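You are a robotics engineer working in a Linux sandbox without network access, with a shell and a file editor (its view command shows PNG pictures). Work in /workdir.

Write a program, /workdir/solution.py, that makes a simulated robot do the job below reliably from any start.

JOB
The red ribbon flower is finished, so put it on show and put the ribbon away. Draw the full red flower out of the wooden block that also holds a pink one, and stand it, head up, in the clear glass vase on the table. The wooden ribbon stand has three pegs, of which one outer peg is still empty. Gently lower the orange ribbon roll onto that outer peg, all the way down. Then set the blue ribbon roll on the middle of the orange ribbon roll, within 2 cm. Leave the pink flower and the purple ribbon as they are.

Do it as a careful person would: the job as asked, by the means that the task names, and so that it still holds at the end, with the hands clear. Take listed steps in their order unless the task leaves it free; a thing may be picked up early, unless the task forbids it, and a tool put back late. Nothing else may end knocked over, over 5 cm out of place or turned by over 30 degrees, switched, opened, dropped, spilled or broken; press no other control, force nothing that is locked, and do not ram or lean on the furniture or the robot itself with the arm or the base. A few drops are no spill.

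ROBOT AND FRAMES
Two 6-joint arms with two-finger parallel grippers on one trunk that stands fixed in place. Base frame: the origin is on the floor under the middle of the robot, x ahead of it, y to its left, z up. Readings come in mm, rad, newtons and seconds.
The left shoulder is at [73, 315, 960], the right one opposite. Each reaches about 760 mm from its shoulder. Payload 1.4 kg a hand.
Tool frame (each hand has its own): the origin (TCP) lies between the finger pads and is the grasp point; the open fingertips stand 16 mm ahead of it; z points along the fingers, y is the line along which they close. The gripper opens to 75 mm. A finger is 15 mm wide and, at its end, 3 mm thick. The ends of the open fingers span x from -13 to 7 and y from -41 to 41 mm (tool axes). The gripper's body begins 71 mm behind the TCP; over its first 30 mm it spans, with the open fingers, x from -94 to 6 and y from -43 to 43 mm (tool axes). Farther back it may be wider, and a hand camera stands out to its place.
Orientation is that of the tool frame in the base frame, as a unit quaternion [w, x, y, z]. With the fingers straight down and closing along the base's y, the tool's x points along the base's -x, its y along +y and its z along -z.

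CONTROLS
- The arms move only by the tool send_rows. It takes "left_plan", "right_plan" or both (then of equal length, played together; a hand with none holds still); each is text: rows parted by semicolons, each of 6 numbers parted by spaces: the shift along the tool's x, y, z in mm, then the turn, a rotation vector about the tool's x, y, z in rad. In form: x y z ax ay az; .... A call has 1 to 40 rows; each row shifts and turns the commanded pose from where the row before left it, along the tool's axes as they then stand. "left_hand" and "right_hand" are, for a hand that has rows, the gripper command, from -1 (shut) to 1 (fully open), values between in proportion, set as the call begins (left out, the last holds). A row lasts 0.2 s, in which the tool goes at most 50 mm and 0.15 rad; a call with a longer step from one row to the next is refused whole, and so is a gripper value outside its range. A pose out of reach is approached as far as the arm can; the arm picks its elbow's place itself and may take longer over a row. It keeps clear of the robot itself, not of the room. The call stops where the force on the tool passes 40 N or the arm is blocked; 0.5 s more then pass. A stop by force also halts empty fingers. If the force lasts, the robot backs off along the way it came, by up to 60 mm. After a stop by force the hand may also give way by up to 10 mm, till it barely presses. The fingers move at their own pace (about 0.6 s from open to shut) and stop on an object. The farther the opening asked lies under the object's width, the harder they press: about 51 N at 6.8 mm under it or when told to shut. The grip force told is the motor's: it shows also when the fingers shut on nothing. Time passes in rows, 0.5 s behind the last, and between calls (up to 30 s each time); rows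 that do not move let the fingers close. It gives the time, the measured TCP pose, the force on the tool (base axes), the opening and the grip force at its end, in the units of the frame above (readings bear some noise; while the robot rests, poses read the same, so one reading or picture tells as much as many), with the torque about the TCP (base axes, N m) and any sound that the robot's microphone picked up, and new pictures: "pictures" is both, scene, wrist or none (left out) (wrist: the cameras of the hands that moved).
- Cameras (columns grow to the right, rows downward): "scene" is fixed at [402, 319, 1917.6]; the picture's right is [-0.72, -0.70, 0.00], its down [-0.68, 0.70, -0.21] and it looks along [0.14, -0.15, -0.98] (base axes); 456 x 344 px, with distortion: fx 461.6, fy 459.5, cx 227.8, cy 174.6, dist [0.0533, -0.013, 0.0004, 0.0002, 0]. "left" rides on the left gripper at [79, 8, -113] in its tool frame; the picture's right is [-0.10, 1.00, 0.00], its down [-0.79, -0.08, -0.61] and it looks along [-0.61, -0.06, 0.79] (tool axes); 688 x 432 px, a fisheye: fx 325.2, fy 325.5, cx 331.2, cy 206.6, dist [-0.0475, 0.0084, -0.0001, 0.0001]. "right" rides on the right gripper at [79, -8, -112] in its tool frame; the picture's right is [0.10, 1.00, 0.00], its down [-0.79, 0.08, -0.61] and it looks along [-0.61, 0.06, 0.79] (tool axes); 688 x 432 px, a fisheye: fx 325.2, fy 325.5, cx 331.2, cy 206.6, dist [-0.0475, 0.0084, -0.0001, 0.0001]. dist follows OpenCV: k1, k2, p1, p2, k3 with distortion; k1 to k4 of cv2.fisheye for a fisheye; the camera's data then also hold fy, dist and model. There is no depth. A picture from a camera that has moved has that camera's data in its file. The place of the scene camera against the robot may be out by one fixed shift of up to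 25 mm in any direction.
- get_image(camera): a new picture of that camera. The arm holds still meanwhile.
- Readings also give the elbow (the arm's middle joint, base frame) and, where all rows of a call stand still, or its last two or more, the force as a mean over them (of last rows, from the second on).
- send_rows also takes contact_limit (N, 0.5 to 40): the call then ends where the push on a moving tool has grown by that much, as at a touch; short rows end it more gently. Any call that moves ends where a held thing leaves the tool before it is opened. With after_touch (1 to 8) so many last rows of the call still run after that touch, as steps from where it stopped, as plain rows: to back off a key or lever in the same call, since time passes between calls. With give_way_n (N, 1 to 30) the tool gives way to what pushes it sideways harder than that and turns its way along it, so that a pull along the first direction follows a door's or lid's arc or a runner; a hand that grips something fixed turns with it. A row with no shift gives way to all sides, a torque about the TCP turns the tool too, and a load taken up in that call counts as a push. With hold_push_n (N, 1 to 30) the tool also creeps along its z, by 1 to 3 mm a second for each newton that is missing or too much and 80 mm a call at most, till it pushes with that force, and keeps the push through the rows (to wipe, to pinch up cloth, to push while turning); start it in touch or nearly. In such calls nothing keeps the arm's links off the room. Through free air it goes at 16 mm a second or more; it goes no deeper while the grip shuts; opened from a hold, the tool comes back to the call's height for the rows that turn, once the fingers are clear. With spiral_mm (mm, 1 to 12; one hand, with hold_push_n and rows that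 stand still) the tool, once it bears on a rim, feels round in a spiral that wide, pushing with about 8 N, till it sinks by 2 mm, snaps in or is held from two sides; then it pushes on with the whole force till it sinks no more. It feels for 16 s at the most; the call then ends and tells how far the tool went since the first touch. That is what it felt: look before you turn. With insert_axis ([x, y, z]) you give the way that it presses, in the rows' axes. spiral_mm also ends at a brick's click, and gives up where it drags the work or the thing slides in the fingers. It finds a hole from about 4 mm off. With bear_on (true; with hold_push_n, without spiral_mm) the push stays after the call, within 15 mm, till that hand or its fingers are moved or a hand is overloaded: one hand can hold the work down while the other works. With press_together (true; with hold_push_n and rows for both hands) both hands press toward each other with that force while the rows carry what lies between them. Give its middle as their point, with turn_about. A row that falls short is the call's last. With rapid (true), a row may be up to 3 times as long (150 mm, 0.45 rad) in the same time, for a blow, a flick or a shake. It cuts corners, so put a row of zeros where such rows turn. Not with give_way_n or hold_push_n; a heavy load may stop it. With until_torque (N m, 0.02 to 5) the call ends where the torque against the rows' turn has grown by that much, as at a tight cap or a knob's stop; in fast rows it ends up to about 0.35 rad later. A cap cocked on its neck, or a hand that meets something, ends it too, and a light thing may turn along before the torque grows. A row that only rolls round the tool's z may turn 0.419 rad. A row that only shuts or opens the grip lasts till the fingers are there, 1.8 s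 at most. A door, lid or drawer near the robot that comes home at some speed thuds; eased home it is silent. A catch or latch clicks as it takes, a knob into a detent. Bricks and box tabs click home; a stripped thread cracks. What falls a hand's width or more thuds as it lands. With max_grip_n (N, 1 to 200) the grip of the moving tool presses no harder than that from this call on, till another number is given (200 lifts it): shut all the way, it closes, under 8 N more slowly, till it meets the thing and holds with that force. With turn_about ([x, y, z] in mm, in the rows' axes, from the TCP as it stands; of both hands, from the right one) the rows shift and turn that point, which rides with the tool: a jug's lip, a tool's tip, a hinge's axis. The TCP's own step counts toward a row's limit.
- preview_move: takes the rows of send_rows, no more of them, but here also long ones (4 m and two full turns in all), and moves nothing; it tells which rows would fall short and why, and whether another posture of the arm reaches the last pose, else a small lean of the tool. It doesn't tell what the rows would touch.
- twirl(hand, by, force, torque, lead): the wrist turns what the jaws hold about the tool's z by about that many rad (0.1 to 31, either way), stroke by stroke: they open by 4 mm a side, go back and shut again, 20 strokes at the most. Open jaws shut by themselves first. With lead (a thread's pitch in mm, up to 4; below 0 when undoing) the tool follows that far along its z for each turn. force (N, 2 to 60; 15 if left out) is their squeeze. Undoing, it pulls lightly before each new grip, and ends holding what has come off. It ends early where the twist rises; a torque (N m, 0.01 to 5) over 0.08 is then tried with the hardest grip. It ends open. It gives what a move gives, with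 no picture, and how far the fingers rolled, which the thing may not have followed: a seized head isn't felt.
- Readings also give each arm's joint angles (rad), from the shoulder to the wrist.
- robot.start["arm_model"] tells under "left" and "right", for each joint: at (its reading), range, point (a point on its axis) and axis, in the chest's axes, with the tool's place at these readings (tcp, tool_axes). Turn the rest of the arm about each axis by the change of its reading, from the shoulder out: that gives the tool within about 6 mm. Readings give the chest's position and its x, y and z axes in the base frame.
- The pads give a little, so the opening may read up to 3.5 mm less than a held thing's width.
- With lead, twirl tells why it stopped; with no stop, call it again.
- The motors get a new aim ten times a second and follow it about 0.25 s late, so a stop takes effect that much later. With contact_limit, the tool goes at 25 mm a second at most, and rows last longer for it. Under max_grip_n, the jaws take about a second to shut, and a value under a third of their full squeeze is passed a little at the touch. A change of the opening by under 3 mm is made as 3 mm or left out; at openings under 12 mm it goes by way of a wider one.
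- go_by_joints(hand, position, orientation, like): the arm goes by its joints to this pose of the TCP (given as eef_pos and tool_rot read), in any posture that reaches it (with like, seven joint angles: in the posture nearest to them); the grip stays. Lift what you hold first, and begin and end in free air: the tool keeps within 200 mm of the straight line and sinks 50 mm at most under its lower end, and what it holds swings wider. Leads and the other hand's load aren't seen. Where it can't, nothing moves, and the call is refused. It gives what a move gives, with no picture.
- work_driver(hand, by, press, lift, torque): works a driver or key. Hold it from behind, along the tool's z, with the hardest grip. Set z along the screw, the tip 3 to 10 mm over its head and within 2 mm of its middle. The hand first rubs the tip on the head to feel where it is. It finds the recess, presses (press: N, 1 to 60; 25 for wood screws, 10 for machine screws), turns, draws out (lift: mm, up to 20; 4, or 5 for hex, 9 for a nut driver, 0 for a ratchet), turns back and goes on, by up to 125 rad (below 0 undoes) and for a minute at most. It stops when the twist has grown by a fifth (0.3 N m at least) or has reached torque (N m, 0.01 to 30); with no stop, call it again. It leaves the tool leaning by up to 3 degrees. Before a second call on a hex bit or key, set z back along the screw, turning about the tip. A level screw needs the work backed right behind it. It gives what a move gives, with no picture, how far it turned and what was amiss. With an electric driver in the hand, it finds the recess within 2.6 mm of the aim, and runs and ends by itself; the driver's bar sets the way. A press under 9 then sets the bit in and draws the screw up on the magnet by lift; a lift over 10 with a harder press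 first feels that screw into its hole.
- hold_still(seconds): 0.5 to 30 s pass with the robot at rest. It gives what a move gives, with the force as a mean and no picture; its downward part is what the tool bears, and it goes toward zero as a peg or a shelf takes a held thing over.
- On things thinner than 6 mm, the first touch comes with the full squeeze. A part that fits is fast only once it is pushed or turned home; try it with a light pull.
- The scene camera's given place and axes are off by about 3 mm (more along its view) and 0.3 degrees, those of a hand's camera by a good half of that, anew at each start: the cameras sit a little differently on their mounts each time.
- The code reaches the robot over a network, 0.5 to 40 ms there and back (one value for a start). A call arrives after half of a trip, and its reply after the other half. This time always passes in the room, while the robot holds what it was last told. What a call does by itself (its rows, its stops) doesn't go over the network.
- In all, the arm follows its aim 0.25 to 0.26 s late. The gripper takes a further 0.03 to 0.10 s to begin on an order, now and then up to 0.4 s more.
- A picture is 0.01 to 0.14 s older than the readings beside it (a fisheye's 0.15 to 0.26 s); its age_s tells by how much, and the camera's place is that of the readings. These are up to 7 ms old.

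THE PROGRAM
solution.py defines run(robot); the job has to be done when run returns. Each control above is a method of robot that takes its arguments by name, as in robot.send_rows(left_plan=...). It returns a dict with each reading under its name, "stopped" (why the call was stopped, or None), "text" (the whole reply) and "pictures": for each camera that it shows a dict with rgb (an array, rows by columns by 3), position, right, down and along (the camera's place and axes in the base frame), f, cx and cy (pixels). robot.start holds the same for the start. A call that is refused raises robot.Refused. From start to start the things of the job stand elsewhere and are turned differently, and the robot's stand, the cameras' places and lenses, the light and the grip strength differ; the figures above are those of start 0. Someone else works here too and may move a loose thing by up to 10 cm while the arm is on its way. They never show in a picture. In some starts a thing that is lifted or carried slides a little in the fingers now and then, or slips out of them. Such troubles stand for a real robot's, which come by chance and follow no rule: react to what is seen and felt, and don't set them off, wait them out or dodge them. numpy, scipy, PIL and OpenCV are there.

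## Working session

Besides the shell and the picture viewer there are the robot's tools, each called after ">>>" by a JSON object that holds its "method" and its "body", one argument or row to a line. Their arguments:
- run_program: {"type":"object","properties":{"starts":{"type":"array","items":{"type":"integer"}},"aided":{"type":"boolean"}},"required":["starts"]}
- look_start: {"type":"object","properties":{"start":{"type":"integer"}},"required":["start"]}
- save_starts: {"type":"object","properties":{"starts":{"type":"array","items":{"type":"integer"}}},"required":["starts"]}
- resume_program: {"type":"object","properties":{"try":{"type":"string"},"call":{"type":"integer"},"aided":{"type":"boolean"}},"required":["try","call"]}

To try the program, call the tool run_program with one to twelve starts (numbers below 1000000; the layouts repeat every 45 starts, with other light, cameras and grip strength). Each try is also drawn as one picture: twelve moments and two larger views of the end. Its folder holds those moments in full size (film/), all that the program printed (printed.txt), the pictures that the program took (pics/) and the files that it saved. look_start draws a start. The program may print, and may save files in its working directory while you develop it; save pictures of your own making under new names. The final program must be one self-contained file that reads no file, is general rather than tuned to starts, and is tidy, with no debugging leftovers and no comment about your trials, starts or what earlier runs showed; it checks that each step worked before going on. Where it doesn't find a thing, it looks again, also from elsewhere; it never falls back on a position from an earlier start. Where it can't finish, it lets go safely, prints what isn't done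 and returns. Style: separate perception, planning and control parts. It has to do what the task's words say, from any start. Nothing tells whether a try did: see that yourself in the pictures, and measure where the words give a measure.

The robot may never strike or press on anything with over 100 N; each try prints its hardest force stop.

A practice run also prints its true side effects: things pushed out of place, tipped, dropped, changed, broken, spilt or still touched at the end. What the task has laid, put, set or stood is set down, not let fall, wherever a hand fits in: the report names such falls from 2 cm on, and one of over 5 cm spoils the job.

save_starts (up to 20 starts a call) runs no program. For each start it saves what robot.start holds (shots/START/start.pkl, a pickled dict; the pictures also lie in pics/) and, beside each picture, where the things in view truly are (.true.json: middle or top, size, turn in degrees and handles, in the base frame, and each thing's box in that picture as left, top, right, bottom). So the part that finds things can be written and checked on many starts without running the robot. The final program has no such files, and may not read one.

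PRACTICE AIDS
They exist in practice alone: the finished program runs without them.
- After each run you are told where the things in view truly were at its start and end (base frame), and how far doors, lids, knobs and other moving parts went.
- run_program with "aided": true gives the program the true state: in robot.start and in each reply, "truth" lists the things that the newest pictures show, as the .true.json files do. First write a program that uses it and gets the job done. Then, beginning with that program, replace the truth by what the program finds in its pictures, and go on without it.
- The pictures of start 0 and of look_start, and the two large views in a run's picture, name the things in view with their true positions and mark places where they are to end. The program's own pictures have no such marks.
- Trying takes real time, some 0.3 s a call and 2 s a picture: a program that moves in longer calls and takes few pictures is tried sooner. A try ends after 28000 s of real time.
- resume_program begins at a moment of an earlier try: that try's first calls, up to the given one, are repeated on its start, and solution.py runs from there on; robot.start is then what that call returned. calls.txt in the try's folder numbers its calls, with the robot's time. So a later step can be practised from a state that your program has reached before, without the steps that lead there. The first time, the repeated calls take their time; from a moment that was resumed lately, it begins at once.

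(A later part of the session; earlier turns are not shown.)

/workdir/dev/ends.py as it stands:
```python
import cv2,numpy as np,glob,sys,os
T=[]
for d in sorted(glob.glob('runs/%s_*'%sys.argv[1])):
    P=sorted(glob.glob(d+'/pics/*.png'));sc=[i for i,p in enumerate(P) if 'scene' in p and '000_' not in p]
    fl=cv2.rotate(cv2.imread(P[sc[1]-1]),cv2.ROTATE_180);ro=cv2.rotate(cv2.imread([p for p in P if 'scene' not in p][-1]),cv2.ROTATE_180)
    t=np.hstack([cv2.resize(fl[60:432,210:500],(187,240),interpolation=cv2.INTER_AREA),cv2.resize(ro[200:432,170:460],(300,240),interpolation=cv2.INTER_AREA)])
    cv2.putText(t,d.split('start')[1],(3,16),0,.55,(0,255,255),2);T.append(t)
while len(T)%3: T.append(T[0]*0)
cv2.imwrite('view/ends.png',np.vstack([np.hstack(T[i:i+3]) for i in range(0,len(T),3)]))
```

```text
truly, at the start (base frame, mm): finished flower middle [621.0, 330.0, 868.0], turned -90.0 degrees; glass vase middle [641.0, 175.0, 825.0], turned -75.0 degrees; ribbon roll middle [458.0, -218.0, 772.0], turned -93.0 degrees; third ribbon stand peg top [630.0, -115.0, 776.0], turned -90.0 degrees; ribbon roll middle [496.0, 25.0, 772.0], turned 95.0 degrees; glued petal middle [439.0, 333.0, 954.0], its own corners [[446.0, 341.0, 949.0], [431.0, 343.0, 963.0], [429.0, 326.0, 962.0], [445.0, 324.0, 949.0]], 84% lying open; ribbon end middle [483.0, -219.0, 773.0], its own corners [[464.0, -245.0, 760.0], [475.0, -188.0, 760.0], [475.0, -188.0, 785.0], [464.0, -245.0, 785.0]], 16% lying open; glued petal middle [455.0, 356.0, 954.0], its own corners [[465.0, 353.0, 949.0], [458.0, 368.0, 962.0], [443.0, 361.0, 962.0], [450.0, 346.0, 949.0]], 84% lying open; glued petal middle [466.0, 350.0, 966.0], its own corners [[474.0, 347.0, 959.0], [473.0, 353.0, 979.0], [457.0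, 353.0, 978.0], [458.0, 346.0, 958.0]], 42% lying open; glued petal middle [483.0, 353.0, 955.0], its own corners [[486.0, 342.0, 951.0], [495.0, 355.0, 965.0], [482.0, 365.0, 964.0], [473.0, 352.0, 950.0]], 78% lying open; flower stand middle [550.0, 330.0, 785.0], turned -90.0 degrees; glued petal middle [589.0, 334.0, 954.0], its own corners [[596.0, 341.0, 949.0], [581.0, 343.0, 963.0], [579.0, 327.0, 962.0], [595.0, 325.0, 949.0]], 83% lying open; glued petal middle [599.0, 307.0, 953.0], its own corners [[597.0, 317.0, 948.0], [587.0, 304.0, 960.0], [600.0, 294.0, 961.0], [610.0, 307.0, 948.0]], 85% lying open; glued petal middle [596.0, 330.0, 965.0], its own corners [[600.0, 338.0, 957.0], [592.0, 338.0, 977.0], [593.0, 321.0, 977.0], [600.0, 321.0, 957.0]], 44% lying open; glued petal middle [605.0, 356.0, 953.0], its own corners [[615.0, 353.0, 949.0], [608.0, 368.0, 962.0], [593.0, 361.0, 961.0], [600.0, 347.0, 948.0]], 86% lying open; glued petal middle [616.0, 311.0, 966.0], its own corners [[608.0, 314.0, 958.0], [607.0, 308.0, 978.0], [623.0, 308.0, 979.0], [624.0, 313.0, 959.0]], 39% lying open
truly, at the end (base frame, mm): finished flower middle [657.0, 173.0, 858.0], turned -40.0 degrees; glass vase middle [641.0, 175.0, 825.0], turned -75.0 degrees; ribbon roll middle [631.0, -116.0, 789.0], turned -71.0 degrees; third ribbon stand peg top [631.0, -115.0, 776.0], turned -90.0 degrees; ribbon roll middle [632.0, -116.0, 814.0], turned 40.0 degrees; glued petal middle [439.0, 333.0, 954.0], its own corners [[446.0, 341.0, 949.0], [431.0, 343.0, 963.0], [429.0, 326.0, 962.0], [445.0, 324.0, 949.0]], 84% lying open; glued petal middle [455.0, 356.0, 954.0], its own corners [[465.0, 353.0, 949.0], [458.0, 368.0, 962.0], [443.0, 361.0, 962.0], [450.0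, 346.0, 949.0]], 85% lying open; glued petal middle [446.0, 330.0, 965.0], its own corners [[450.0, 338.0, 958.0], [443.0, 338.0, 977.0], [443.0, 322.0, 977.0], [450.0, 322.0, 958.0]], 44% lying open; glued petal middle [466.0, 350.0, 966.0], its own corners [[474.0, 347.0, 959.0], [473.0, 353.0, 979.0], [457.0, 353.0, 978.0], [458.0, 346.0, 958.0]], 42% lying open; glued petal middle [451.0, 306.0, 954.0], its own corners [[448.0, 316.0, 948.0], [439.0, 304.0, 963.0], [453.0, 294.0, 963.0], [462.0, 308.0, 950.0]], 82% lying open; glued petal middle [483.0, 353.0, 955.0], its own corners [[486.0, 342.0, 951.0], [495.0, 355.0, 965.0], [482.0, 365.0, 964.0], [473.0, 352.0, 950.0]], 78% lying open; glued petal middle [465.0, 311.0, 966.0], its own corners [[457.0, 314.0, 958.0], [456.0, 308.0, 978.0], [472.0, 307.0, 979.0], [474.0, 313.0, 959.0]], 39% lying open; glued petal middle [486.0, 330.0, 967.0], its own corners [[483.0, 322.0, 959.0], [489.0, 322.0, 979.0], [488.0, 338.0, 979.0], [483.0, 338.0, 959.0]], 37% lying open; finished flower middle [471.0, 330.0, 868.0], turned -90.0 degrees; glued petal middle [476.0, 304.0, 955.0], its own corners [[466.0, 307.0, 950.0], [471.0, 292.0, 964.0], [487.0, 298.0, 965.0], [482.0, 313.0, 951.0]], 81% lying open; glued petal middle [495.0, 326.0, 956.0], its own corners [[487.0, 319.0, 950.0], [502.0, 317.0, 965.0], [504.0, 333.0, 966.0], [490.0, 335.0, 950.0]], 80% lying open

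start 393207: the program ran to its end; ended at 268 s after 165 calls; force stops 0; side effects: none; picture: runs/045_start393207/film.png
truly, at the start (base frame, mm): finished flower middle [571.0, 380.0, 868.0], turned -90.0 degrees; glass vase middle [448.0, 264.0, 825.0], turned -32.0 degrees; ribbon roll middle [534.0, -195.0, 772.0], turned -43.0 degrees; third ribbon stand peg top [580.0, -65.0, 776.0], turned -90.0 degrees; ribbon roll middle [417.0, 84.0, 772.0], turned 141.0 degrees; glued petal middle [405.0, 406.0, 954.0], its own corners [[415.0, 403.0, 949.0], [408.0, 418.0, 962.0], [393.0, 411.0, 962.0], [400.0, 396.0, 949.0]], 84% lying open; glued petal middle [389.0, 383.0, 954.0], its own corners [[396.0, 391.0, 949.0], [381.0, 393.0, 963.0], [379.0, 376.0, 962.0], [395.0, 374.0, 949.0]], 84% lying open; ribbon end middle [550.0, -177.0, 773.0], its own corners [[559.0, -208.0, 760.0], [522.0, -162.0, 760.0], [522.0, -162.0, 785.0], [559.0, -208.0, 785.0]], 15% lying open; glued petal middle [416.0, 400.0, 966.0], its own corners [[424.0, 397.0, 959.0], [423.0, 403.0, 979.0], [407.0, 403.0, 978.0], [408.0, 396.0, 958.0]], 42% lying open; finished flower middle [421.0, 380.0, 868.0], turned -90.0 degrees; glued petal middle [433.0, 403.0, 955.0], its own corners [[436.0, 392.0, 951.0], [445.0, 405.0, 965.0], [432.0, 415.0, 964.0], [423.0, 402.0, 950.0]], 78% lying open; glued petal middle [397.0, 380.0, 965.0], its own corners [[400.0, 388.0, 958.0], [393.0, 388.0, 977.0], [393.0, 372.0, 977.0], [400.0, 372.0, 958.0]], 44% lying open; glued petal middle [401.0, 356.0, 954.0], its own corners [[398.0, 366.0, 948.0], [389.0, 354.0, 963.0], [403.0, 344.0, 963.0], [412.0, 358.0, 950.0]], 82% lying open; glued petal middle [436.0, 380.0, 967.0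], its own corners [[433.0, 372.0, 959.0], [439.0, 372.0, 979.0], [438.0, 388.0, 979.0], [433.0, 388.0, 959.0]], 37% lying open; glued petal middle [415.0, 361.0, 966.0], its own corners [[407.0, 364.0, 958.0], [406.0, 358.0, 978.0], [422.0, 357.0, 979.0], [424.0, 363.0, 959.0]], 38% lying open; glued petal middle [445.0, 376.0, 956.0], its own corners [[437.0, 369.0, 950.0], [452.0, 367.0, 965.0], [454.0, 383.0, 966.0], [440.0, 385.0, 950.0]], 80% lying open
truly, at the end (base frame, mm): finished flower middle [461.0, 277.0, 858.0], turned 5.0 degrees; glass vase middle [451.0, 265.0, 825.0], turned -31.0 degrees; ribbon roll middle [585.0, -65.0, 788.0], turned -58.0 degrees; third ribbon stand peg top [584.0, -64.0, 776.0], turned -89.0 degrees; ribbon roll middle [585.0, -65.0, 813.0], turned 133.0 degrees; glued petal middle [389.0, 383.0, 954.0], its own corners [[396.0, 391.0, 949.0], [381.0, 393.0, 963.0], [379.0, 376.0, 962.0], [395.0, 374.0, 949.0]], 84% lying open; glued petal middle [405.0, 406.0, 954.0], its own corners [[415.0, 403.0, 949.0], [408.0, 418.0, 962.0], [393.0, 411.0, 962.0], [400.0, 396.0, 949.0]], 85% lying open; glued petal middle [396.0, 380.0, 965.0], its own corners [[400.0, 388.0, 958.0], [393.0, 388.0, 977.0], [393.0, 372.0, 977.0], [400.0, 372.0, 958.0]], 44% lying open; glued petal middle [416.0, 400.0, 966.0], its own corners [[424.0, 397.0, 959.0], [423.0, 403.0, 979.0], [407.0, 403.0, 978.0], [408.0, 396.0, 958.0]], 42% lying open; glued petal middle [401.0, 356.0, 954.0], its own corners [[398.0, 366.0, 948.0], [389.0, 354.0, 963.0], [403.0, 344.0, 963.0], [412.0, 358.0, 950.0]], 82% lying open; glued petal middle [415.0, 361.0, 966.0], its own corners [[407.0, 364.0, 958.0], [406.0, 358.0, 978.0], [422.0, 357.0, 979.0], [424.0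, 363.0, 959.0]], 39% lying open; glued petal middle [433.0, 403.0, 955.0], its own corners [[436.0, 392.0, 951.0], [445.0, 405.0, 965.0], [431.0, 415.0, 964.0], [423.0, 402.0, 950.0]], 78% lying open; glued petal middle [436.0, 380.0, 967.0], its own corners [[433.0, 372.0, 959.0], [439.0, 372.0, 979.0], [438.0, 388.0, 979.0], [433.0, 388.0, 959.0]], 37% lying open; glued petal middle [426.0, 354.0, 955.0], its own corners [[416.0, 357.0, 950.0], [421.0, 342.0, 964.0], [437.0, 348.0, 965.0], [432.0, 363.0, 951.0]], 81% lying open; finished flower middle [421.0, 380.0, 868.0], turned -90.0 degrees; glued petal middle [445.0, 376.0, 956.0], its own corners [[437.0, 369.0, 950.0], [452.0, 367.0, 965.0], [454.0, 383.0, 966.0], [440.0, 385.0, 950.0]], 80% lying open

start 635270: the program ran to its end; ended at 265 s after 161 calls; force stops 0; side effects: none; picture: runs/045_start635270/film.png
truly, at the start (base frame, mm): finished flower middle [521.0, 130.0, 868.0], turned -90.0 degrees; glass vase middle [485.0, 7.0, 825.0], turned 132.0 degrees; ribbon roll middle [406.0, -371.0, 772.0], turned 114.0 degrees; third ribbon stand peg top [530.0, -315.0, 776.0], turned -90.0 degrees; ribbon roll middle [364.0, -237.0, 772.0], turned -8.0 degrees; ribbon end middle [388.0, -223.0, 773.0], its own corners [[393.0, -241.0, 760.0], [379.0, -207.0, 760.0], [378.0, -207.0, 785.0], [393.0, -241.0, 785.0]], 18% lying open; ribbon end middle [384.0, -382.0, 773.0], its own corners [[388.0, -349.0, 760.0], [405.0, -406.0, 760.0], [405.0, -406.0, 785.0], [388.0, -349.0, 785.0]], 15% lying open; glued petal middle [383.0, 153.0, 955.0], its own corners [[386.0, 142.0, 951.0], [395.0, 155.0, 965.0], [382.0, 165.0, 964.0], [373.0, 152.0, 950.0]], 78% lying open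; glued petal middle [355.0, 156.0, 954.0], its own corners [[365.0, 153.0, 949.0], [358.0, 168.0, 962.0], [343.0, 161.0, 962.0], [350.0, 146.0, 949.0]], 84% lying open; finished flower middle [371.0, 130.0, 868.0], turned -90.0 degrees; glued petal middle [366.0, 150.0, 966.0], its own corners [[374.0, 147.0, 959.0], [373.0, 153.0, 979.0], [357.0, 153.0, 978.0], [358.0, 146.0, 958.0]], 42% lying open; glued petal middle [395.0, 126.0, 956.0], its own corners [[387.0, 119.0, 950.0], [402.0, 117.0, 965.0], [404.0, 133.0, 966.0], [390.0, 135.0, 950.0]], 80% lying open; glued petal middle [386.0, 130.0, 967.0], its own corners [[383.0, 122.0, 959.0], [389.0, 122.0, 979.0], [388.0, 138.0, 979.0], [383.0, 138.0, 959.0]], 37% lying open; glued petal middle [339.0, 133.0, 954.0], its own corners [[346.0, 141.0, 949.0], [331.0, 143.0, 963.0], [329.0, 126.0, 962.0], [345.0, 124.0, 949.0]], 84% lying open; ribbon stand middle [530.0, -230.0, 807.0], turned -90.0 degrees; glued petal middle [505.0, 156.0, 953.0], its own corners [[515.0, 153.0, 949.0], [508.0, 168.0, 962.0], [493.0, 161.0, 961.0], [500.0, 147.0, 948.0]], 86% lying open
truly, at the end (base frame, mm): finished flower middle [501.0, 11.0, 858.0], turned -8.0 degrees; glass vase middle [485.0, 7.0, 825.0], turned 132.0 degrees; ribbon roll middle [528.0, -317.0, 788.0], turned 130.0 degrees; third ribbon stand peg top [529.0, -316.0, 776.0], turned -90.0 degrees; ribbon roll middle [528.0, -317.0, 813.0], turned 3.0 degrees; glued petal middle [354.0, 156.0, 954.0], its own corners [[365.0, 153.0, 949.0], [358.0, 168.0, 962.0], [343.0, 161.0, 962.0], [350.0, 146.0, 949.0]], 85% lying open; glued petal middle [366.0, 150.0, 966.0], its own corners [[374.0, 147.0, 959.0], [373.0, 153.0, 979.0], [357.0, 153.0, 978.0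], [358.0, 146.0, 958.0]], 42% lying open; glued petal middle [383.0, 153.0, 955.0], its own corners [[386.0, 142.0, 951.0], [395.0, 155.0, 965.0], [381.0, 165.0, 964.0], [373.0, 152.0, 950.0]], 78% lying open; glued petal middle [339.0, 133.0, 954.0], its own corners [[346.0, 141.0, 949.0], [331.0, 143.0, 963.0], [328.0, 126.0, 962.0], [345.0, 124.0, 949.0]], 85% lying open; glued petal middle [346.0, 130.0, 965.0], its own corners [[350.0, 138.0, 958.0], [343.0, 138.0, 977.0], [343.0, 122.0, 977.0], [350.0, 122.0, 958.0]], 44% lying open; glued petal middle [386.0, 130.0, 967.0], its own corners [[383.0, 122.0, 959.0], [389.0, 122.0, 979.0], [388.0, 138.0, 979.0], [383.0, 138.0, 959.0]], 38% lying open; ribbon end middle [509.0, -334.0, 789.0], its own corners [[505.0, -301.0, 776.0], [535.0, -352.0, 776.0], [535.0, -352.0, 801.0], [505.0, -301.0, 801.0]], 15% lying open; glued petal middle [395.0, 126.0, 956.0], its own corners [[387.0, 119.0, 950.0], [402.0, 117.0, 965.0], [404.0, 133.0, 966.0], [390.0, 135.0, 950.0]], 80% lying open; finished flower middle [371.0, 130.0, 868.0], turned -90.0 degrees; glued petal middle [365.0, 111.0, 966.0], its own corners [[357.0, 114.0, 958.0], [356.0, 108.0, 978.0], [372.0, 107.0, 979.0], [374.0, 113.0, 959.0]], 39% lying open; glued petal middle [351.0, 106.0, 954.0], its own corners [[348.0, 116.0, 948.0], [339.0, 104.0, 963.0], [353.0, 94.0, 963.0], [362.0, 108.0, 950.0]], 82% lying open

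start 779922: the program ran to its end; ended at 288 s after 175 calls; force stops 0; side effects: none; picture: runs/045_start779922/film.png
truly, at the start (base frame, mm): finished flower middle [621.0, 330.0, 868.0], turned -90.0 degrees; glass vase middle [667.0, 235.0, 825.0], turned 178.0 degrees; ribbon roll middle [473.0, -230.0, 772.0], turned 137.0 degrees; third ribbon stand peg top [630.0, -115.0, 776.0], turned -90.0 degrees; ribbon roll middle [522.0, -100.0, 772.0], turned -32.0 degrees; ribbon end middle [457.0, -249.0, 773.0], its own corners [[448.0, -217.0, 760.0], [486.0, -263.0, 760.0], [486.0, -263.0, 785.0], [448.0, -217.0, 785.0]], 14% lying open; finished flower middle [471.0, 330.0, 868.0], turned -90.0 degrees; glued petal middle [455.0, 356.0, 954.0], its own corners [[465.0, 353.0, 949.0], [458.0, 368.0, 962.0], [443.0, 361.0, 962.0], [450.0, 346.0, 949.0]], 84% lying open; glued petal middle [476.0, 304.0, 955.0], its own corners [[466.0, 307.0, 950.0], [471.0, 292.0, 964.0], [487.0, 298.0, 965.0], [482.0, 313.0, 951.0]], 81% lying open; glued petal middle [466.0, 350.0, 966.0], its own corners [[474.0, 347.0, 959.0], [473.0, 353.0, 979.0], [457.0, 353.0, 978.0], [458.0, 346.0, 958.0]], 42% lying open; glued petal middle [483.0, 353.0, 955.0], its own corners [[486.0, 342.0, 951.0], [495.0, 355.0, 965.0], [482.0, 365.0, 964.0], [473.0, 352.0, 950.0]], 78% lying open; glued petal middle [486.0, 330.0, 967.0], its own corners [[483.0, 322.0, 959.0], [489.0, 322.0, 979.0], [488.0, 338.0, 979.0], [483.0, 338.0, 959.0]], 37% lying open; glued petal middle [495.0, 326.0, 956.0], its own corners [[487.0, 319.0, 950.0], [502.0, 317.0, 965.0], [504.0, 333.0, 966.0], [490.0, 335.0, 950.0]], 80% lying open; flower stand middle [550.0, 330.0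, 785.0], turned -90.0 degrees; ribbon end middle [550.0, -97.0, 773.0], its own corners [[547.0, -116.0, 760.0], [547.0, -79.0, 760.0], [547.0, -79.0, 785.0], [547.0, -116.0, 785.0]], 15% lying open; glued petal middle [589.0, 334.0, 954.0], its own corners [[596.0, 341.0, 949.0], [581.0, 343.0, 963.0], [579.0, 327.0, 962.0], [595.0, 325.0, 949.0]], 83% lying open
truly, at the end (base frame, mm): finished flower middle [682.0, 242.0, 858.0], turned -9.0 degrees; glass vase middle [667.0, 235.0, 825.0], turned 178.0 degrees; ribbon roll middle [637.0, -116.0, 788.0], turned 114.0 degrees; third ribbon stand peg top [635.0, -115.0, 776.0], turned -89.0 degrees; ribbon roll middle [637.0, -116.0, 813.0], turned -29.0 degrees; glued petal middle [439.0, 333.0, 954.0], its own corners [[446.0, 341.0, 949.0], [431.0, 343.0, 963.0], [428.0, 326.0, 962.0], [445.0, 324.0, 949.0]], 85% lying open; glued petal middle [454.0, 356.0, 954.0], its own corners [[465.0, 353.0, 949.0], [458.0, 368.0, 962.0], [443.0, 361.0, 962.0], [450.0, 346.0, 949.0]], 86% lying open; glued petal middle [446.0, 330.0, 965.0], its own corners [[450.0, 338.0, 958.0], [443.0, 338.0, 977.0], [443.0, 322.0, 977.0], [450.0, 322.0, 958.0]], 44% lying open; glued petal middle [466.0, 350.0, 966.0], its own corners [[474.0, 347.0, 959.0], [473.0, 353.0, 979.0], [457.0, 353.0, 978.0], [458.0, 346.0, 958.0]], 42% lying open; glued petal middle [451.0, 306.0, 954.0], its own corners [[448.0, 316.0, 948.0], [439.0, 304.0, 963.0], [453.0, 294.0, 963.0], [462.0, 308.0, 950.0]], 83% lying open; glued petal middle [483.0, 353.0, 955.0], its own corners [[486.0, 342.0, 951.0], [495.0, 355.0, 965.0], [481.0, 365.0, 964.0], [473.0, 352.0, 950.0]], 78% lying open; glued petal middle [465.0, 311.0, 966.0], its own corners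 [[457.0, 314.0, 958.0], [456.0, 308.0, 978.0], [472.0, 307.0, 979.0], [474.0, 313.0, 959.0]], 39% lying open; glued petal middle [486.0, 330.0, 967.0], its own corners [[483.0, 322.0, 959.0], [489.0, 322.0, 979.0], [488.0, 338.0, 979.0], [483.0, 338.0, 959.0]], 38% lying open; finished flower middle [471.0, 330.0, 868.0], turned -90.0 degrees; glued petal middle [476.0, 304.0, 955.0], its own corners [[466.0, 307.0, 950.0], [471.0, 292.0, 964.0], [487.0, 298.0, 965.0], [482.0, 313.0, 951.0]], 80% lying open; glued petal middle [495.0, 326.0, 956.0], its own corners [[487.0, 319.0, 950.0], [502.0, 317.0, 965.0], [504.0, 333.0, 966.0], [490.0, 335.0, 950.0]], 80% lying open

start 460432: the program ran to its end; ended at 227 s after 141 calls; force stops 0; side effects: none; picture: runs/045_start460432/film.png
truly, at the start (base frame, mm): finished flower middle [521.0, 330.0, 868.0], turned -90.0 degrees; glass vase middle [407.0, 166.0, 825.0], turned 20.0 degrees; ribbon roll middle [466.0, -235.0, 772.0], turned 18.0 degrees; third ribbon stand peg top [530.0, -115.0, 776.0], turned -90.0 degrees; ribbon roll middle [394.0, -12.0, 772.0], turned -90.0 degrees; ribbon end middle [458.0, -212.0, 773.0], its own corners [[489.0, -219.0, 760.0], [431.0, -230.0, 760.0], [431.0, -230.0, 785.0], [489.0, -219.0, 785.0]], 14% lying open; glued petal middle [355.0, 356.0, 954.0], its own corners [[365.0, 353.0, 949.0], [358.0, 368.0, 962.0], [343.0, 361.0, 962.0], [350.0, 346.0, 949.0]], 84% lying open; glued petal middle [383.0, 353.0, 955.0], its own corners [[386.0, 342.0, 951.0], [395.0, 355.0, 965.0], [382.0, 365.0, 964.0], [373.0, 352.0, 950.0]], 78% lying open; glued petal middle [366.0, 350.0, 966.0], its own corners [[374.0, 347.0, 959.0], [373.0, 353.0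, 979.0], [357.0, 353.0, 978.0], [358.0, 346.0, 958.0]], 42% lying open; finished flower middle [371.0, 330.0, 868.0], turned -90.0 degrees; glued petal middle [339.0, 333.0, 954.0], its own corners [[346.0, 341.0, 949.0], [331.0, 343.0, 963.0], [329.0, 326.0, 962.0], [345.0, 324.0, 949.0]], 84% lying open; glued petal middle [346.0, 330.0, 965.0], its own corners [[350.0, 338.0, 958.0], [343.0, 338.0, 977.0], [343.0, 322.0, 977.0], [350.0, 322.0, 958.0]], 44% lying open; glued petal middle [386.0, 330.0, 967.0], its own corners [[383.0, 322.0, 959.0], [389.0, 322.0, 979.0], [388.0, 338.0, 979.0], [383.0, 338.0, 959.0]], 37% lying open; glued petal middle [395.0, 326.0, 956.0], its own corners [[387.0, 319.0, 950.0], [402.0, 317.0, 965.0], [404.0, 333.0, 966.0], [390.0, 335.0, 950.0]], 80% lying open; glued petal middle [351.0, 306.0, 954.0], its own corners [[348.0, 316.0, 948.0], [339.0, 304.0, 963.0], [353.0, 294.0, 963.0], [362.0, 308.0, 950.0]], 82% lying open; glued petal middle [365.0, 311.0, 966.0], its own corners [[357.0, 314.0, 958.0], [356.0, 308.0, 978.0], [372.0, 307.0, 979.0], [374.0, 313.0, 959.0]], 38% lying open
truly, at the end (base frame, mm): finished flower middle [422.0, 172.0, 858.0], turned -4.0 degrees; glass vase middle [407.0, 166.0, 825.0], turned 20.0 degrees; ribbon roll middle [530.0, -116.0, 788.0], turned 106.0 degrees; third ribbon stand peg top [530.0, -115.0, 776.0], turned -90.0 degrees; ribbon roll middle [529.0, -116.0, 813.0], turned -56.0 degrees; glued petal middle [354.0, 356.0, 954.0], its own corners [[365.0, 353.0, 949.0], [358.0, 368.0, 962.0], [343.0, 361.0, 962.0], [350.0, 346.0, 949.0]], 86% lying open; glued petal middle [339.0, 333.0, 954.0], its own corners [[346.0, 341.0, 949.0], [331.0, 343.0, 963.0], [328.0, 326.0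, 962.0], [345.0, 324.0, 949.0]], 85% lying open; glued petal middle [366.0, 350.0, 966.0], its own corners [[374.0, 347.0, 959.0], [373.0, 353.0, 979.0], [357.0, 353.0, 978.0], [358.0, 346.0, 958.0]], 42% lying open; glued petal middle [346.0, 330.0, 965.0], its own corners [[350.0, 338.0, 958.0], [343.0, 338.0, 977.0], [343.0, 322.0, 977.0], [350.0, 322.0, 958.0]], 44% lying open; glued petal middle [383.0, 353.0, 955.0], its own corners [[386.0, 342.0, 951.0], [395.0, 355.0, 965.0], [381.0, 365.0, 964.0], [373.0, 352.0, 950.0]], 78% lying open; glued petal middle [351.0, 306.0, 954.0], its own corners [[348.0, 316.0, 948.0], [339.0, 304.0, 963.0], [353.0, 294.0, 963.0], [362.0, 308.0, 950.0]], 83% lying open; glued petal middle [386.0, 330.0, 967.0], its own corners [[383.0, 322.0, 959.0], [389.0, 322.0, 979.0], [388.0, 338.0, 979.0], [383.0, 338.0, 959.0]], 37% lying open; glued petal middle [365.0, 311.0, 966.0], its own corners [[357.0, 314.0, 958.0], [356.0, 308.0, 978.0], [372.0, 307.0, 979.0], [374.0, 313.0, 959.0]], 39% lying open; glued petal middle [395.0, 326.0, 956.0], its own corners [[387.0, 319.0, 950.0], [402.0, 317.0, 965.0], [404.0, 333.0, 966.0], [390.0, 335.0, 950.0]], 80% lying open; finished flower middle [371.0, 330.0, 868.0], turned -90.0 degrees; glued petal middle [376.0, 304.0, 955.0], its own corners [[366.0, 307.0, 950.0], [371.0, 292.0, 964.0], [387.0, 298.0, 965.0], [382.0, 313.0, 951.0]], 81% lying open

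start 715149: the program ran to its end; ended at 226 s after 147 calls; force stops 0; side effects: none; picture: runs/045_start715149/film.png
truly, at the start (base frame, mm): finished flower middle [671.0, 280.0, 868.0], turned -90.0 degrees; glass vase middle [531.0, 92.0, 825.0], turned 10.0 degrees; ribbon roll middle [539.0, -279.0, 772.0], turned -99.0 degrees; third ribbon stand peg top [680.0, -165.0, 776.0], turned -90.0 degrees; ribbon roll middle [580.0, -87.0, 772.0], turned 179.0 degrees; glued petal middle [489.0, 283.0, 954.0], its own corners [[496.0, 291.0, 949.0], [481.0, 293.0, 963.0], [479.0, 276.0, 962.0], [495.0, 274.0, 949.0]], 84% lying open; ribbon end middle [563.0, -282.0, 773.0], its own corners [[542.0, -307.0, 760.0], [559.0, -250.0, 760.0], [559.0, -250.0, 785.0], [542.0, -307.0, 785.0]], 16% lying open; glued petal middle [496.0, 280.0, 965.0], its own corners [[500.0, 288.0, 958.0], [493.0, 288.0, 977.0], [493.0, 272.0, 977.0], [500.0, 272.0, 958.0]], 44% lying open; glued petal middle [505.0, 306.0, 954.0], its own corners [[515.0, 303.0, 949.0], [508.0, 318.0, 962.0], [493.0, 311.0, 962.0], [500.0, 296.0, 949.0]], 84% lying open; glued petal middle [501.0, 256.0, 954.0], its own corners [[498.0, 266.0, 948.0], [489.0, 254.0, 963.0], [503.0, 244.0, 963.0], [512.0, 258.0, 950.0]], 82% lying open; finished flower middle [521.0, 280.0, 868.0], turned -90.0 degrees; glued petal middle [516.0, 300.0, 966.0], its own corners [[524.0, 297.0, 959.0], [523.0, 303.0, 979.0], [507.0, 303.0, 978.0], [508.0, 296.0, 958.0]], 42% lying open; glued petal middle [515.0, 261.0, 966.0], its own corners [[507.0, 264.0, 958.0], [506.0, 258.0, 978.0], [522.0, 257.0, 979.0], [524.0, 263.0, 959.0]], 38% lying open; glued petal middle [526.0, 254.0, 955.0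], its own corners [[516.0, 257.0, 950.0], [521.0, 242.0, 964.0], [537.0, 248.0, 965.0], [532.0, 263.0, 951.0]], 81% lying open; glued petal middle [533.0, 303.0, 955.0], its own corners [[536.0, 292.0, 951.0], [545.0, 305.0, 965.0], [532.0, 315.0, 964.0], [523.0, 302.0, 950.0]], 78% lying open; glued petal middle [536.0, 280.0, 967.0], its own corners [[533.0, 272.0, 959.0], [539.0, 272.0, 979.0], [538.0, 288.0, 979.0], [533.0, 288.0, 959.0]], 37% lying open
truly, at the end (base frame, mm): finished flower middle [546.0, 86.0, 858.0], turned -54.0 degrees; glass vase middle [531.0, 92.0, 825.0], turned 10.0 degrees; ribbon roll middle [683.0, -164.0, 788.0], turned -89.0 degrees; third ribbon stand peg top [683.0, -165.0, 776.0], turned -89.0 degrees; ribbon roll middle [684.0, -165.0, 813.0], turned 163.0 degrees; glued petal middle [505.0, 306.0, 954.0], its own corners [[515.0, 303.0, 949.0], [508.0, 318.0, 962.0], [493.0, 311.0, 962.0], [500.0, 296.0, 949.0]], 85% lying open; glued petal middle [489.0, 283.0, 954.0], its own corners [[496.0, 291.0, 949.0], [481.0, 293.0, 963.0], [479.0, 276.0, 962.0], [495.0, 274.0, 949.0]], 85% lying open; glued petal middle [496.0, 280.0, 965.0], its own corners [[500.0, 288.0, 958.0], [493.0, 288.0, 977.0], [493.0, 272.0, 977.0], [500.0, 272.0, 958.0]], 44% lying open; glued petal middle [516.0, 300.0, 966.0], its own corners [[524.0, 297.0, 959.0], [523.0, 303.0, 979.0], [507.0, 303.0, 978.0], [508.0, 296.0, 958.0]], 42% lying open; glued petal middle [533.0, 303.0, 955.0], its own corners [[536.0, 292.0, 951.0], [545.0, 305.0, 965.0], [532.0, 315.0, 964.0], [523.0, 302.0, 950.0]], 78% lying open; glued petal middle [501.0, 256.0, 954.0], its own corners [[498.0, 266.0, 948.0], [489.0, 254.0, 963.0], [503.0, 244.0, 963.0], [512.0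, 258.0, 950.0]], 82% lying open; glued petal middle [515.0, 261.0, 966.0], its own corners [[507.0, 264.0, 958.0], [506.0, 258.0, 978.0], [522.0, 257.0, 979.0], [524.0, 263.0, 959.0]], 38% lying open; glued petal middle [536.0, 280.0, 967.0], its own corners [[533.0, 272.0, 959.0], [539.0, 272.0, 979.0], [538.0, 288.0, 979.0], [533.0, 288.0, 959.0]], 37% lying open; finished flower middle [521.0, 280.0, 868.0], turned -90.0 degrees; glued petal middle [526.0, 254.0, 955.0], its own corners [[516.0, 257.0, 950.0], [521.0, 242.0, 964.0], [537.0, 248.0, 965.0], [532.0, 263.0, 951.0]], 81% lying open; glued petal middle [545.0, 276.0, 956.0], its own corners [[537.0, 269.0, 950.0], [552.0, 267.0, 965.0], [554.0, 283.0, 966.0], [540.0, 285.0, 950.0]], 80% lying open
```

```bash
cd /workdir && OMP_NUM_THREADS=1 python dev/ends.py 045 && for d in runs/043_* runs/044_* runs/045_*; do s=$(cat $d/printed.txt 2>/dev/null | head -5); [ -n "$s" ] && echo "$d: $s"; done; ls runs/044_start692190 runs/044_start692190/pics | head -80; cmp solution.py dev/final_043.py && echo same
```

```text
runs/044_start692190: Trouble: the orange roll is not seen well in the fingers
runs/044_start692190:
calls.txt
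film
film.png
pics
printed.txt
solution.py

runs/044_start692190/pics:
000_left.json
000_left.png
000_right.json
000_right.png
000_scene.json
000_scene.png
011_scene.json
011_scene.png
014_left.json
014_left.png
018_left.json
018_left.png
020_left.json
020_left.png
022_left.json
022_left.png
026_left.json
026_left.png
029_left.json
029_left.png
031_left.json
031_left.png
034_left.json
034_left.png
037_left.json
037_left.png
048_left.json
048_left.png
050_scene.json
050_scene.png
053_left.json
053_left.png
057_left.json
057_left.png
059_left.json
059_left.png
061_left.json
061_left.png
069_left.json
069_left.png
083_left.json
083_left.png
102_scene.json
102_scene.png
105_left.json
105_left.png
108_left.json
108_left.png
110_left.json
110_left.png
113_left.json
113_left.png
115_left.json
115_left.png
121_left.json
121_left.png
123_left.json
123_left.png
126_left.json
126_left.png
128_left.json
128_left.png
130_left.json
130_left.png
132_left.json
132_left.png
135_left.json
135_left.png
137_left.json
137_left.png
140_left.json
same
```

View /workdir/view/ends.png

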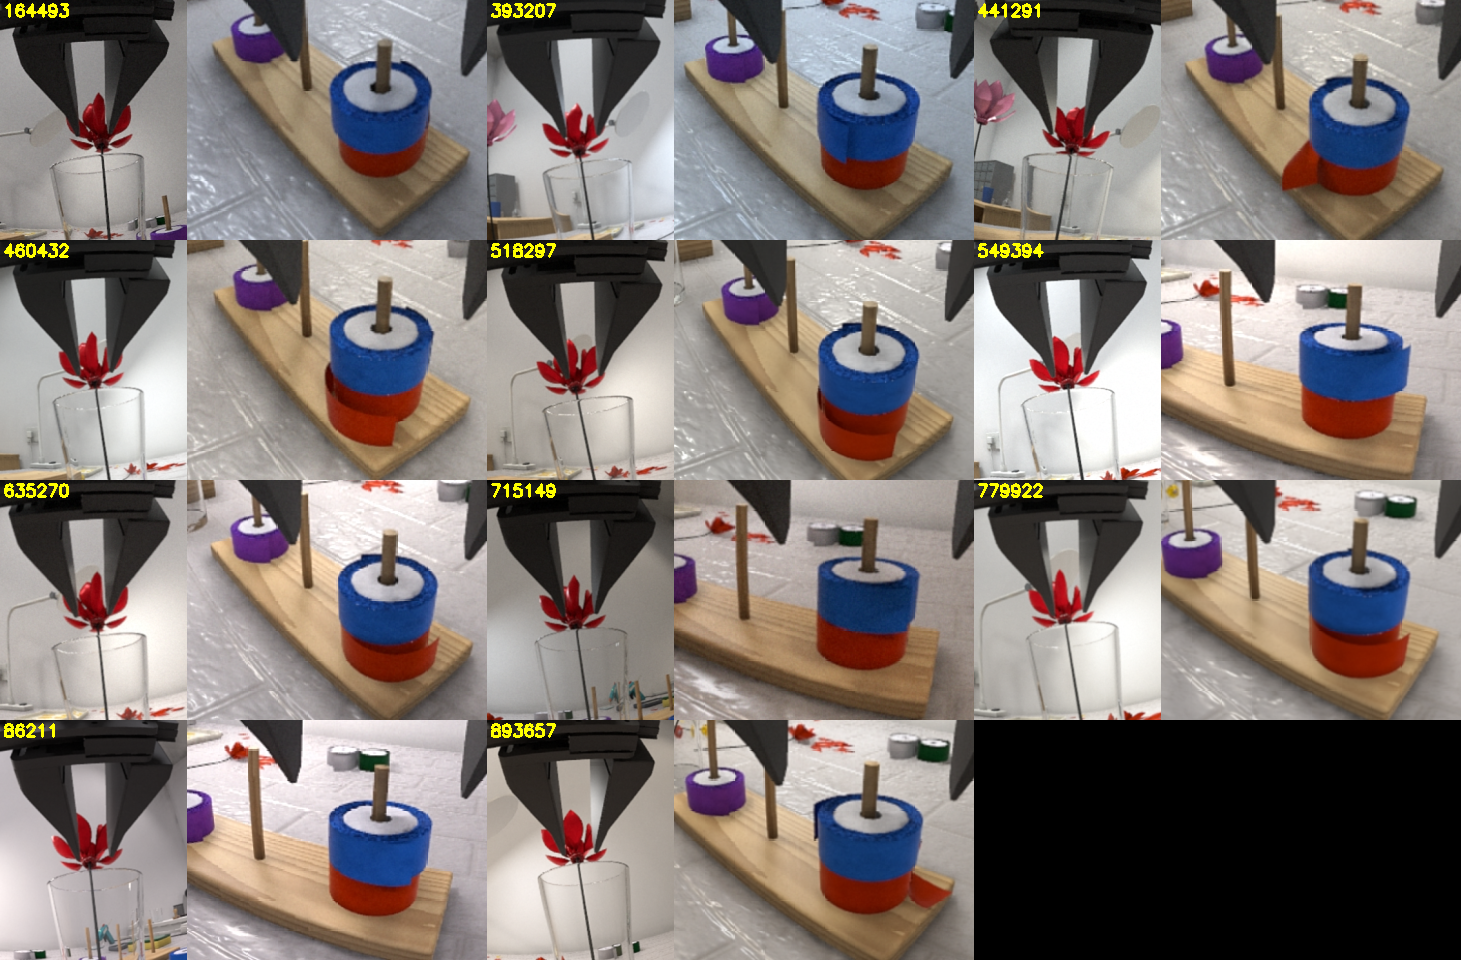

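```bash
cd /workdir && ls runs/044_start692190/pics/*.png | sed 's#.*/##' | tr '\n' ' '; echo; sed -n 100,175p runs/044_start692190/calls.txt | cut -c1-170
python - <<'E'
import cv2, glob, numpy as np, os
fs=[f for f in sorted(glob.glob('runs/044_start692190/pics/*.png')) if 105<=int(os.path.basename(f)[:3])<=175 and 'scene' not in f][:24]
ims=[]
for f in fs:
    im=cv2.resize(cv2.imread(f),(344,216)); cv2.putText(im,os.path.basename(f)[:-4],(4,16),0,0.55,(0,255,255),2); ims.append(im)
while len(ims)%4: ims.append(np.zeros_like(ims[0]))
cv2.imwrite('view/regrasp_692190.png',np.vstack([np.hstack(ims[i:i+4]) for i in range(0,len(ims),4)]))
E
```

```text
000_left.png 000_right.png 000_scene.png 011_scene.png 014_left.png 018_left.png 020_left.png 022_left.png 026_left.png 029_left.png 031_left.png 034_left.png 037_left.png 048_left.png 050_scene.png 053_left.png 057_left.png 059_left.png 061_left.png 069_left.png 083_left.png 102_scene.png 105_left.png 108_left.png 110_left.png 113_left.png 115_left.png 121_left.png 123_left.png 126_left.png 128_left.png 130_left.png 132_left.png 135_left.png 137_left.png 140_left.png 142_left.png 144_left.png 146_left.png 149_left.png 151_left.png 153_left.png 156_left.png 158_left.png 160_left.png 162_left.png 165_left.png 167_left.png 169_left.png 171_left.png 173_left.png 176_left.png 178_left.png 180_left.png 183_left.png 185_left.png 187_left.png 189_left.png 191_left.png 194_left.png 196_left.png 198_left.png 200_left.png 202_left.png 204_left.png 206_left.png 209_left.png 211_left.png 213_left.png 215_left.png 217_left.png 219_left.png 221_left.png 223_left.png 226_left.png 229_scene.png 231_left.png 234_left.png 237_left.png 240_left.png 242_left.png 249_left.png 251_left.png 254_left.png 256_left.png 258_left.png 260_left.png 262_left.png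 264_left.png 266_left.png 269_left.png 271_left.png 273_left.png 275_left.png 277_left.png 279_left.png 281_left.png 283_left.png 285_left.png 287_left.png 289_left.png 292_left.png 294_left.png 297_left.png 
100 171.1 s send_rows
101 171.1 s get_image
102 175.9 s send_rows
103 175.9 s get_image
104 180.2 s send_rows
105 180.2 s get_image
106 182.0 s send_rows
107 182.0 s get_image
108 183.7 s send_rows
109 183.7 s get_image
110 186.2 s send_rows
111 186.2 s get_image
112 192.4 s send_rows
113 192.4 s get_image
114 196.7 s send_rows
115 196.7 s get_image
116 201.4 s send_rows
117 201.4 s get_image
118 203.2 s send_rows
119 203.2 s get_image
120 205.1 s send_rows
121 205.2 s get_image
122 207.7 s send_rows
123 207.7 s get_image
124 213.4 s send_rows
125 213.4 s get_image
126 217.8 s send_rows
127 217.8 s get_image
128 222.2 s send_rows
129 222.2 s get_image
130 224.1 s send_rows
131 224.1 s get_image
132 225.9 s send_rows
133 226.0 s get_image
134 228.4 s send_rows
135 228.4 s get_image
136 234.3 s send_rows
137 234.3 s get_image
138 238.3 s send_rows
139 238.3 s get_image
140 240.0 s send_rows
141 240.0 s get_image
142 241.7 s send_rows
143 241.7 s get_image
144 244.0 s send_rows
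145 244.0 s get_image
146 249.3 s send_rows
147 249.3 s get_image
148 253.6 s send_rows
149 253.6 s get_image
150 258.2 s send_rows
151 258.2 s get_image
152 262.9 s send_rows
153 263.0 s get_image
154 265.0 s send_rows
155 265.0 s get_image
156 266.8 s send_rows
157 266.8 s get_image
158 269.2 s send_rows
159 269.2 s get_image
160 274.0 s send_rows
161 274.0 s get_image
162 278.4 s send_rows
163 278.4 s get_image
164 280.2 s send_rows
165 280.2 s get_image
166 282.1 s send_rows
167 282.1 s get_image
168 284.0 s send_rows
169 284.0 s get_image
170 286.4 s send_rows
171 286.5 s get_image
172 288.5 s send_rows
173 288.5 s get_image
174 290.8 s send_rows
175 290.8 s get_image
```

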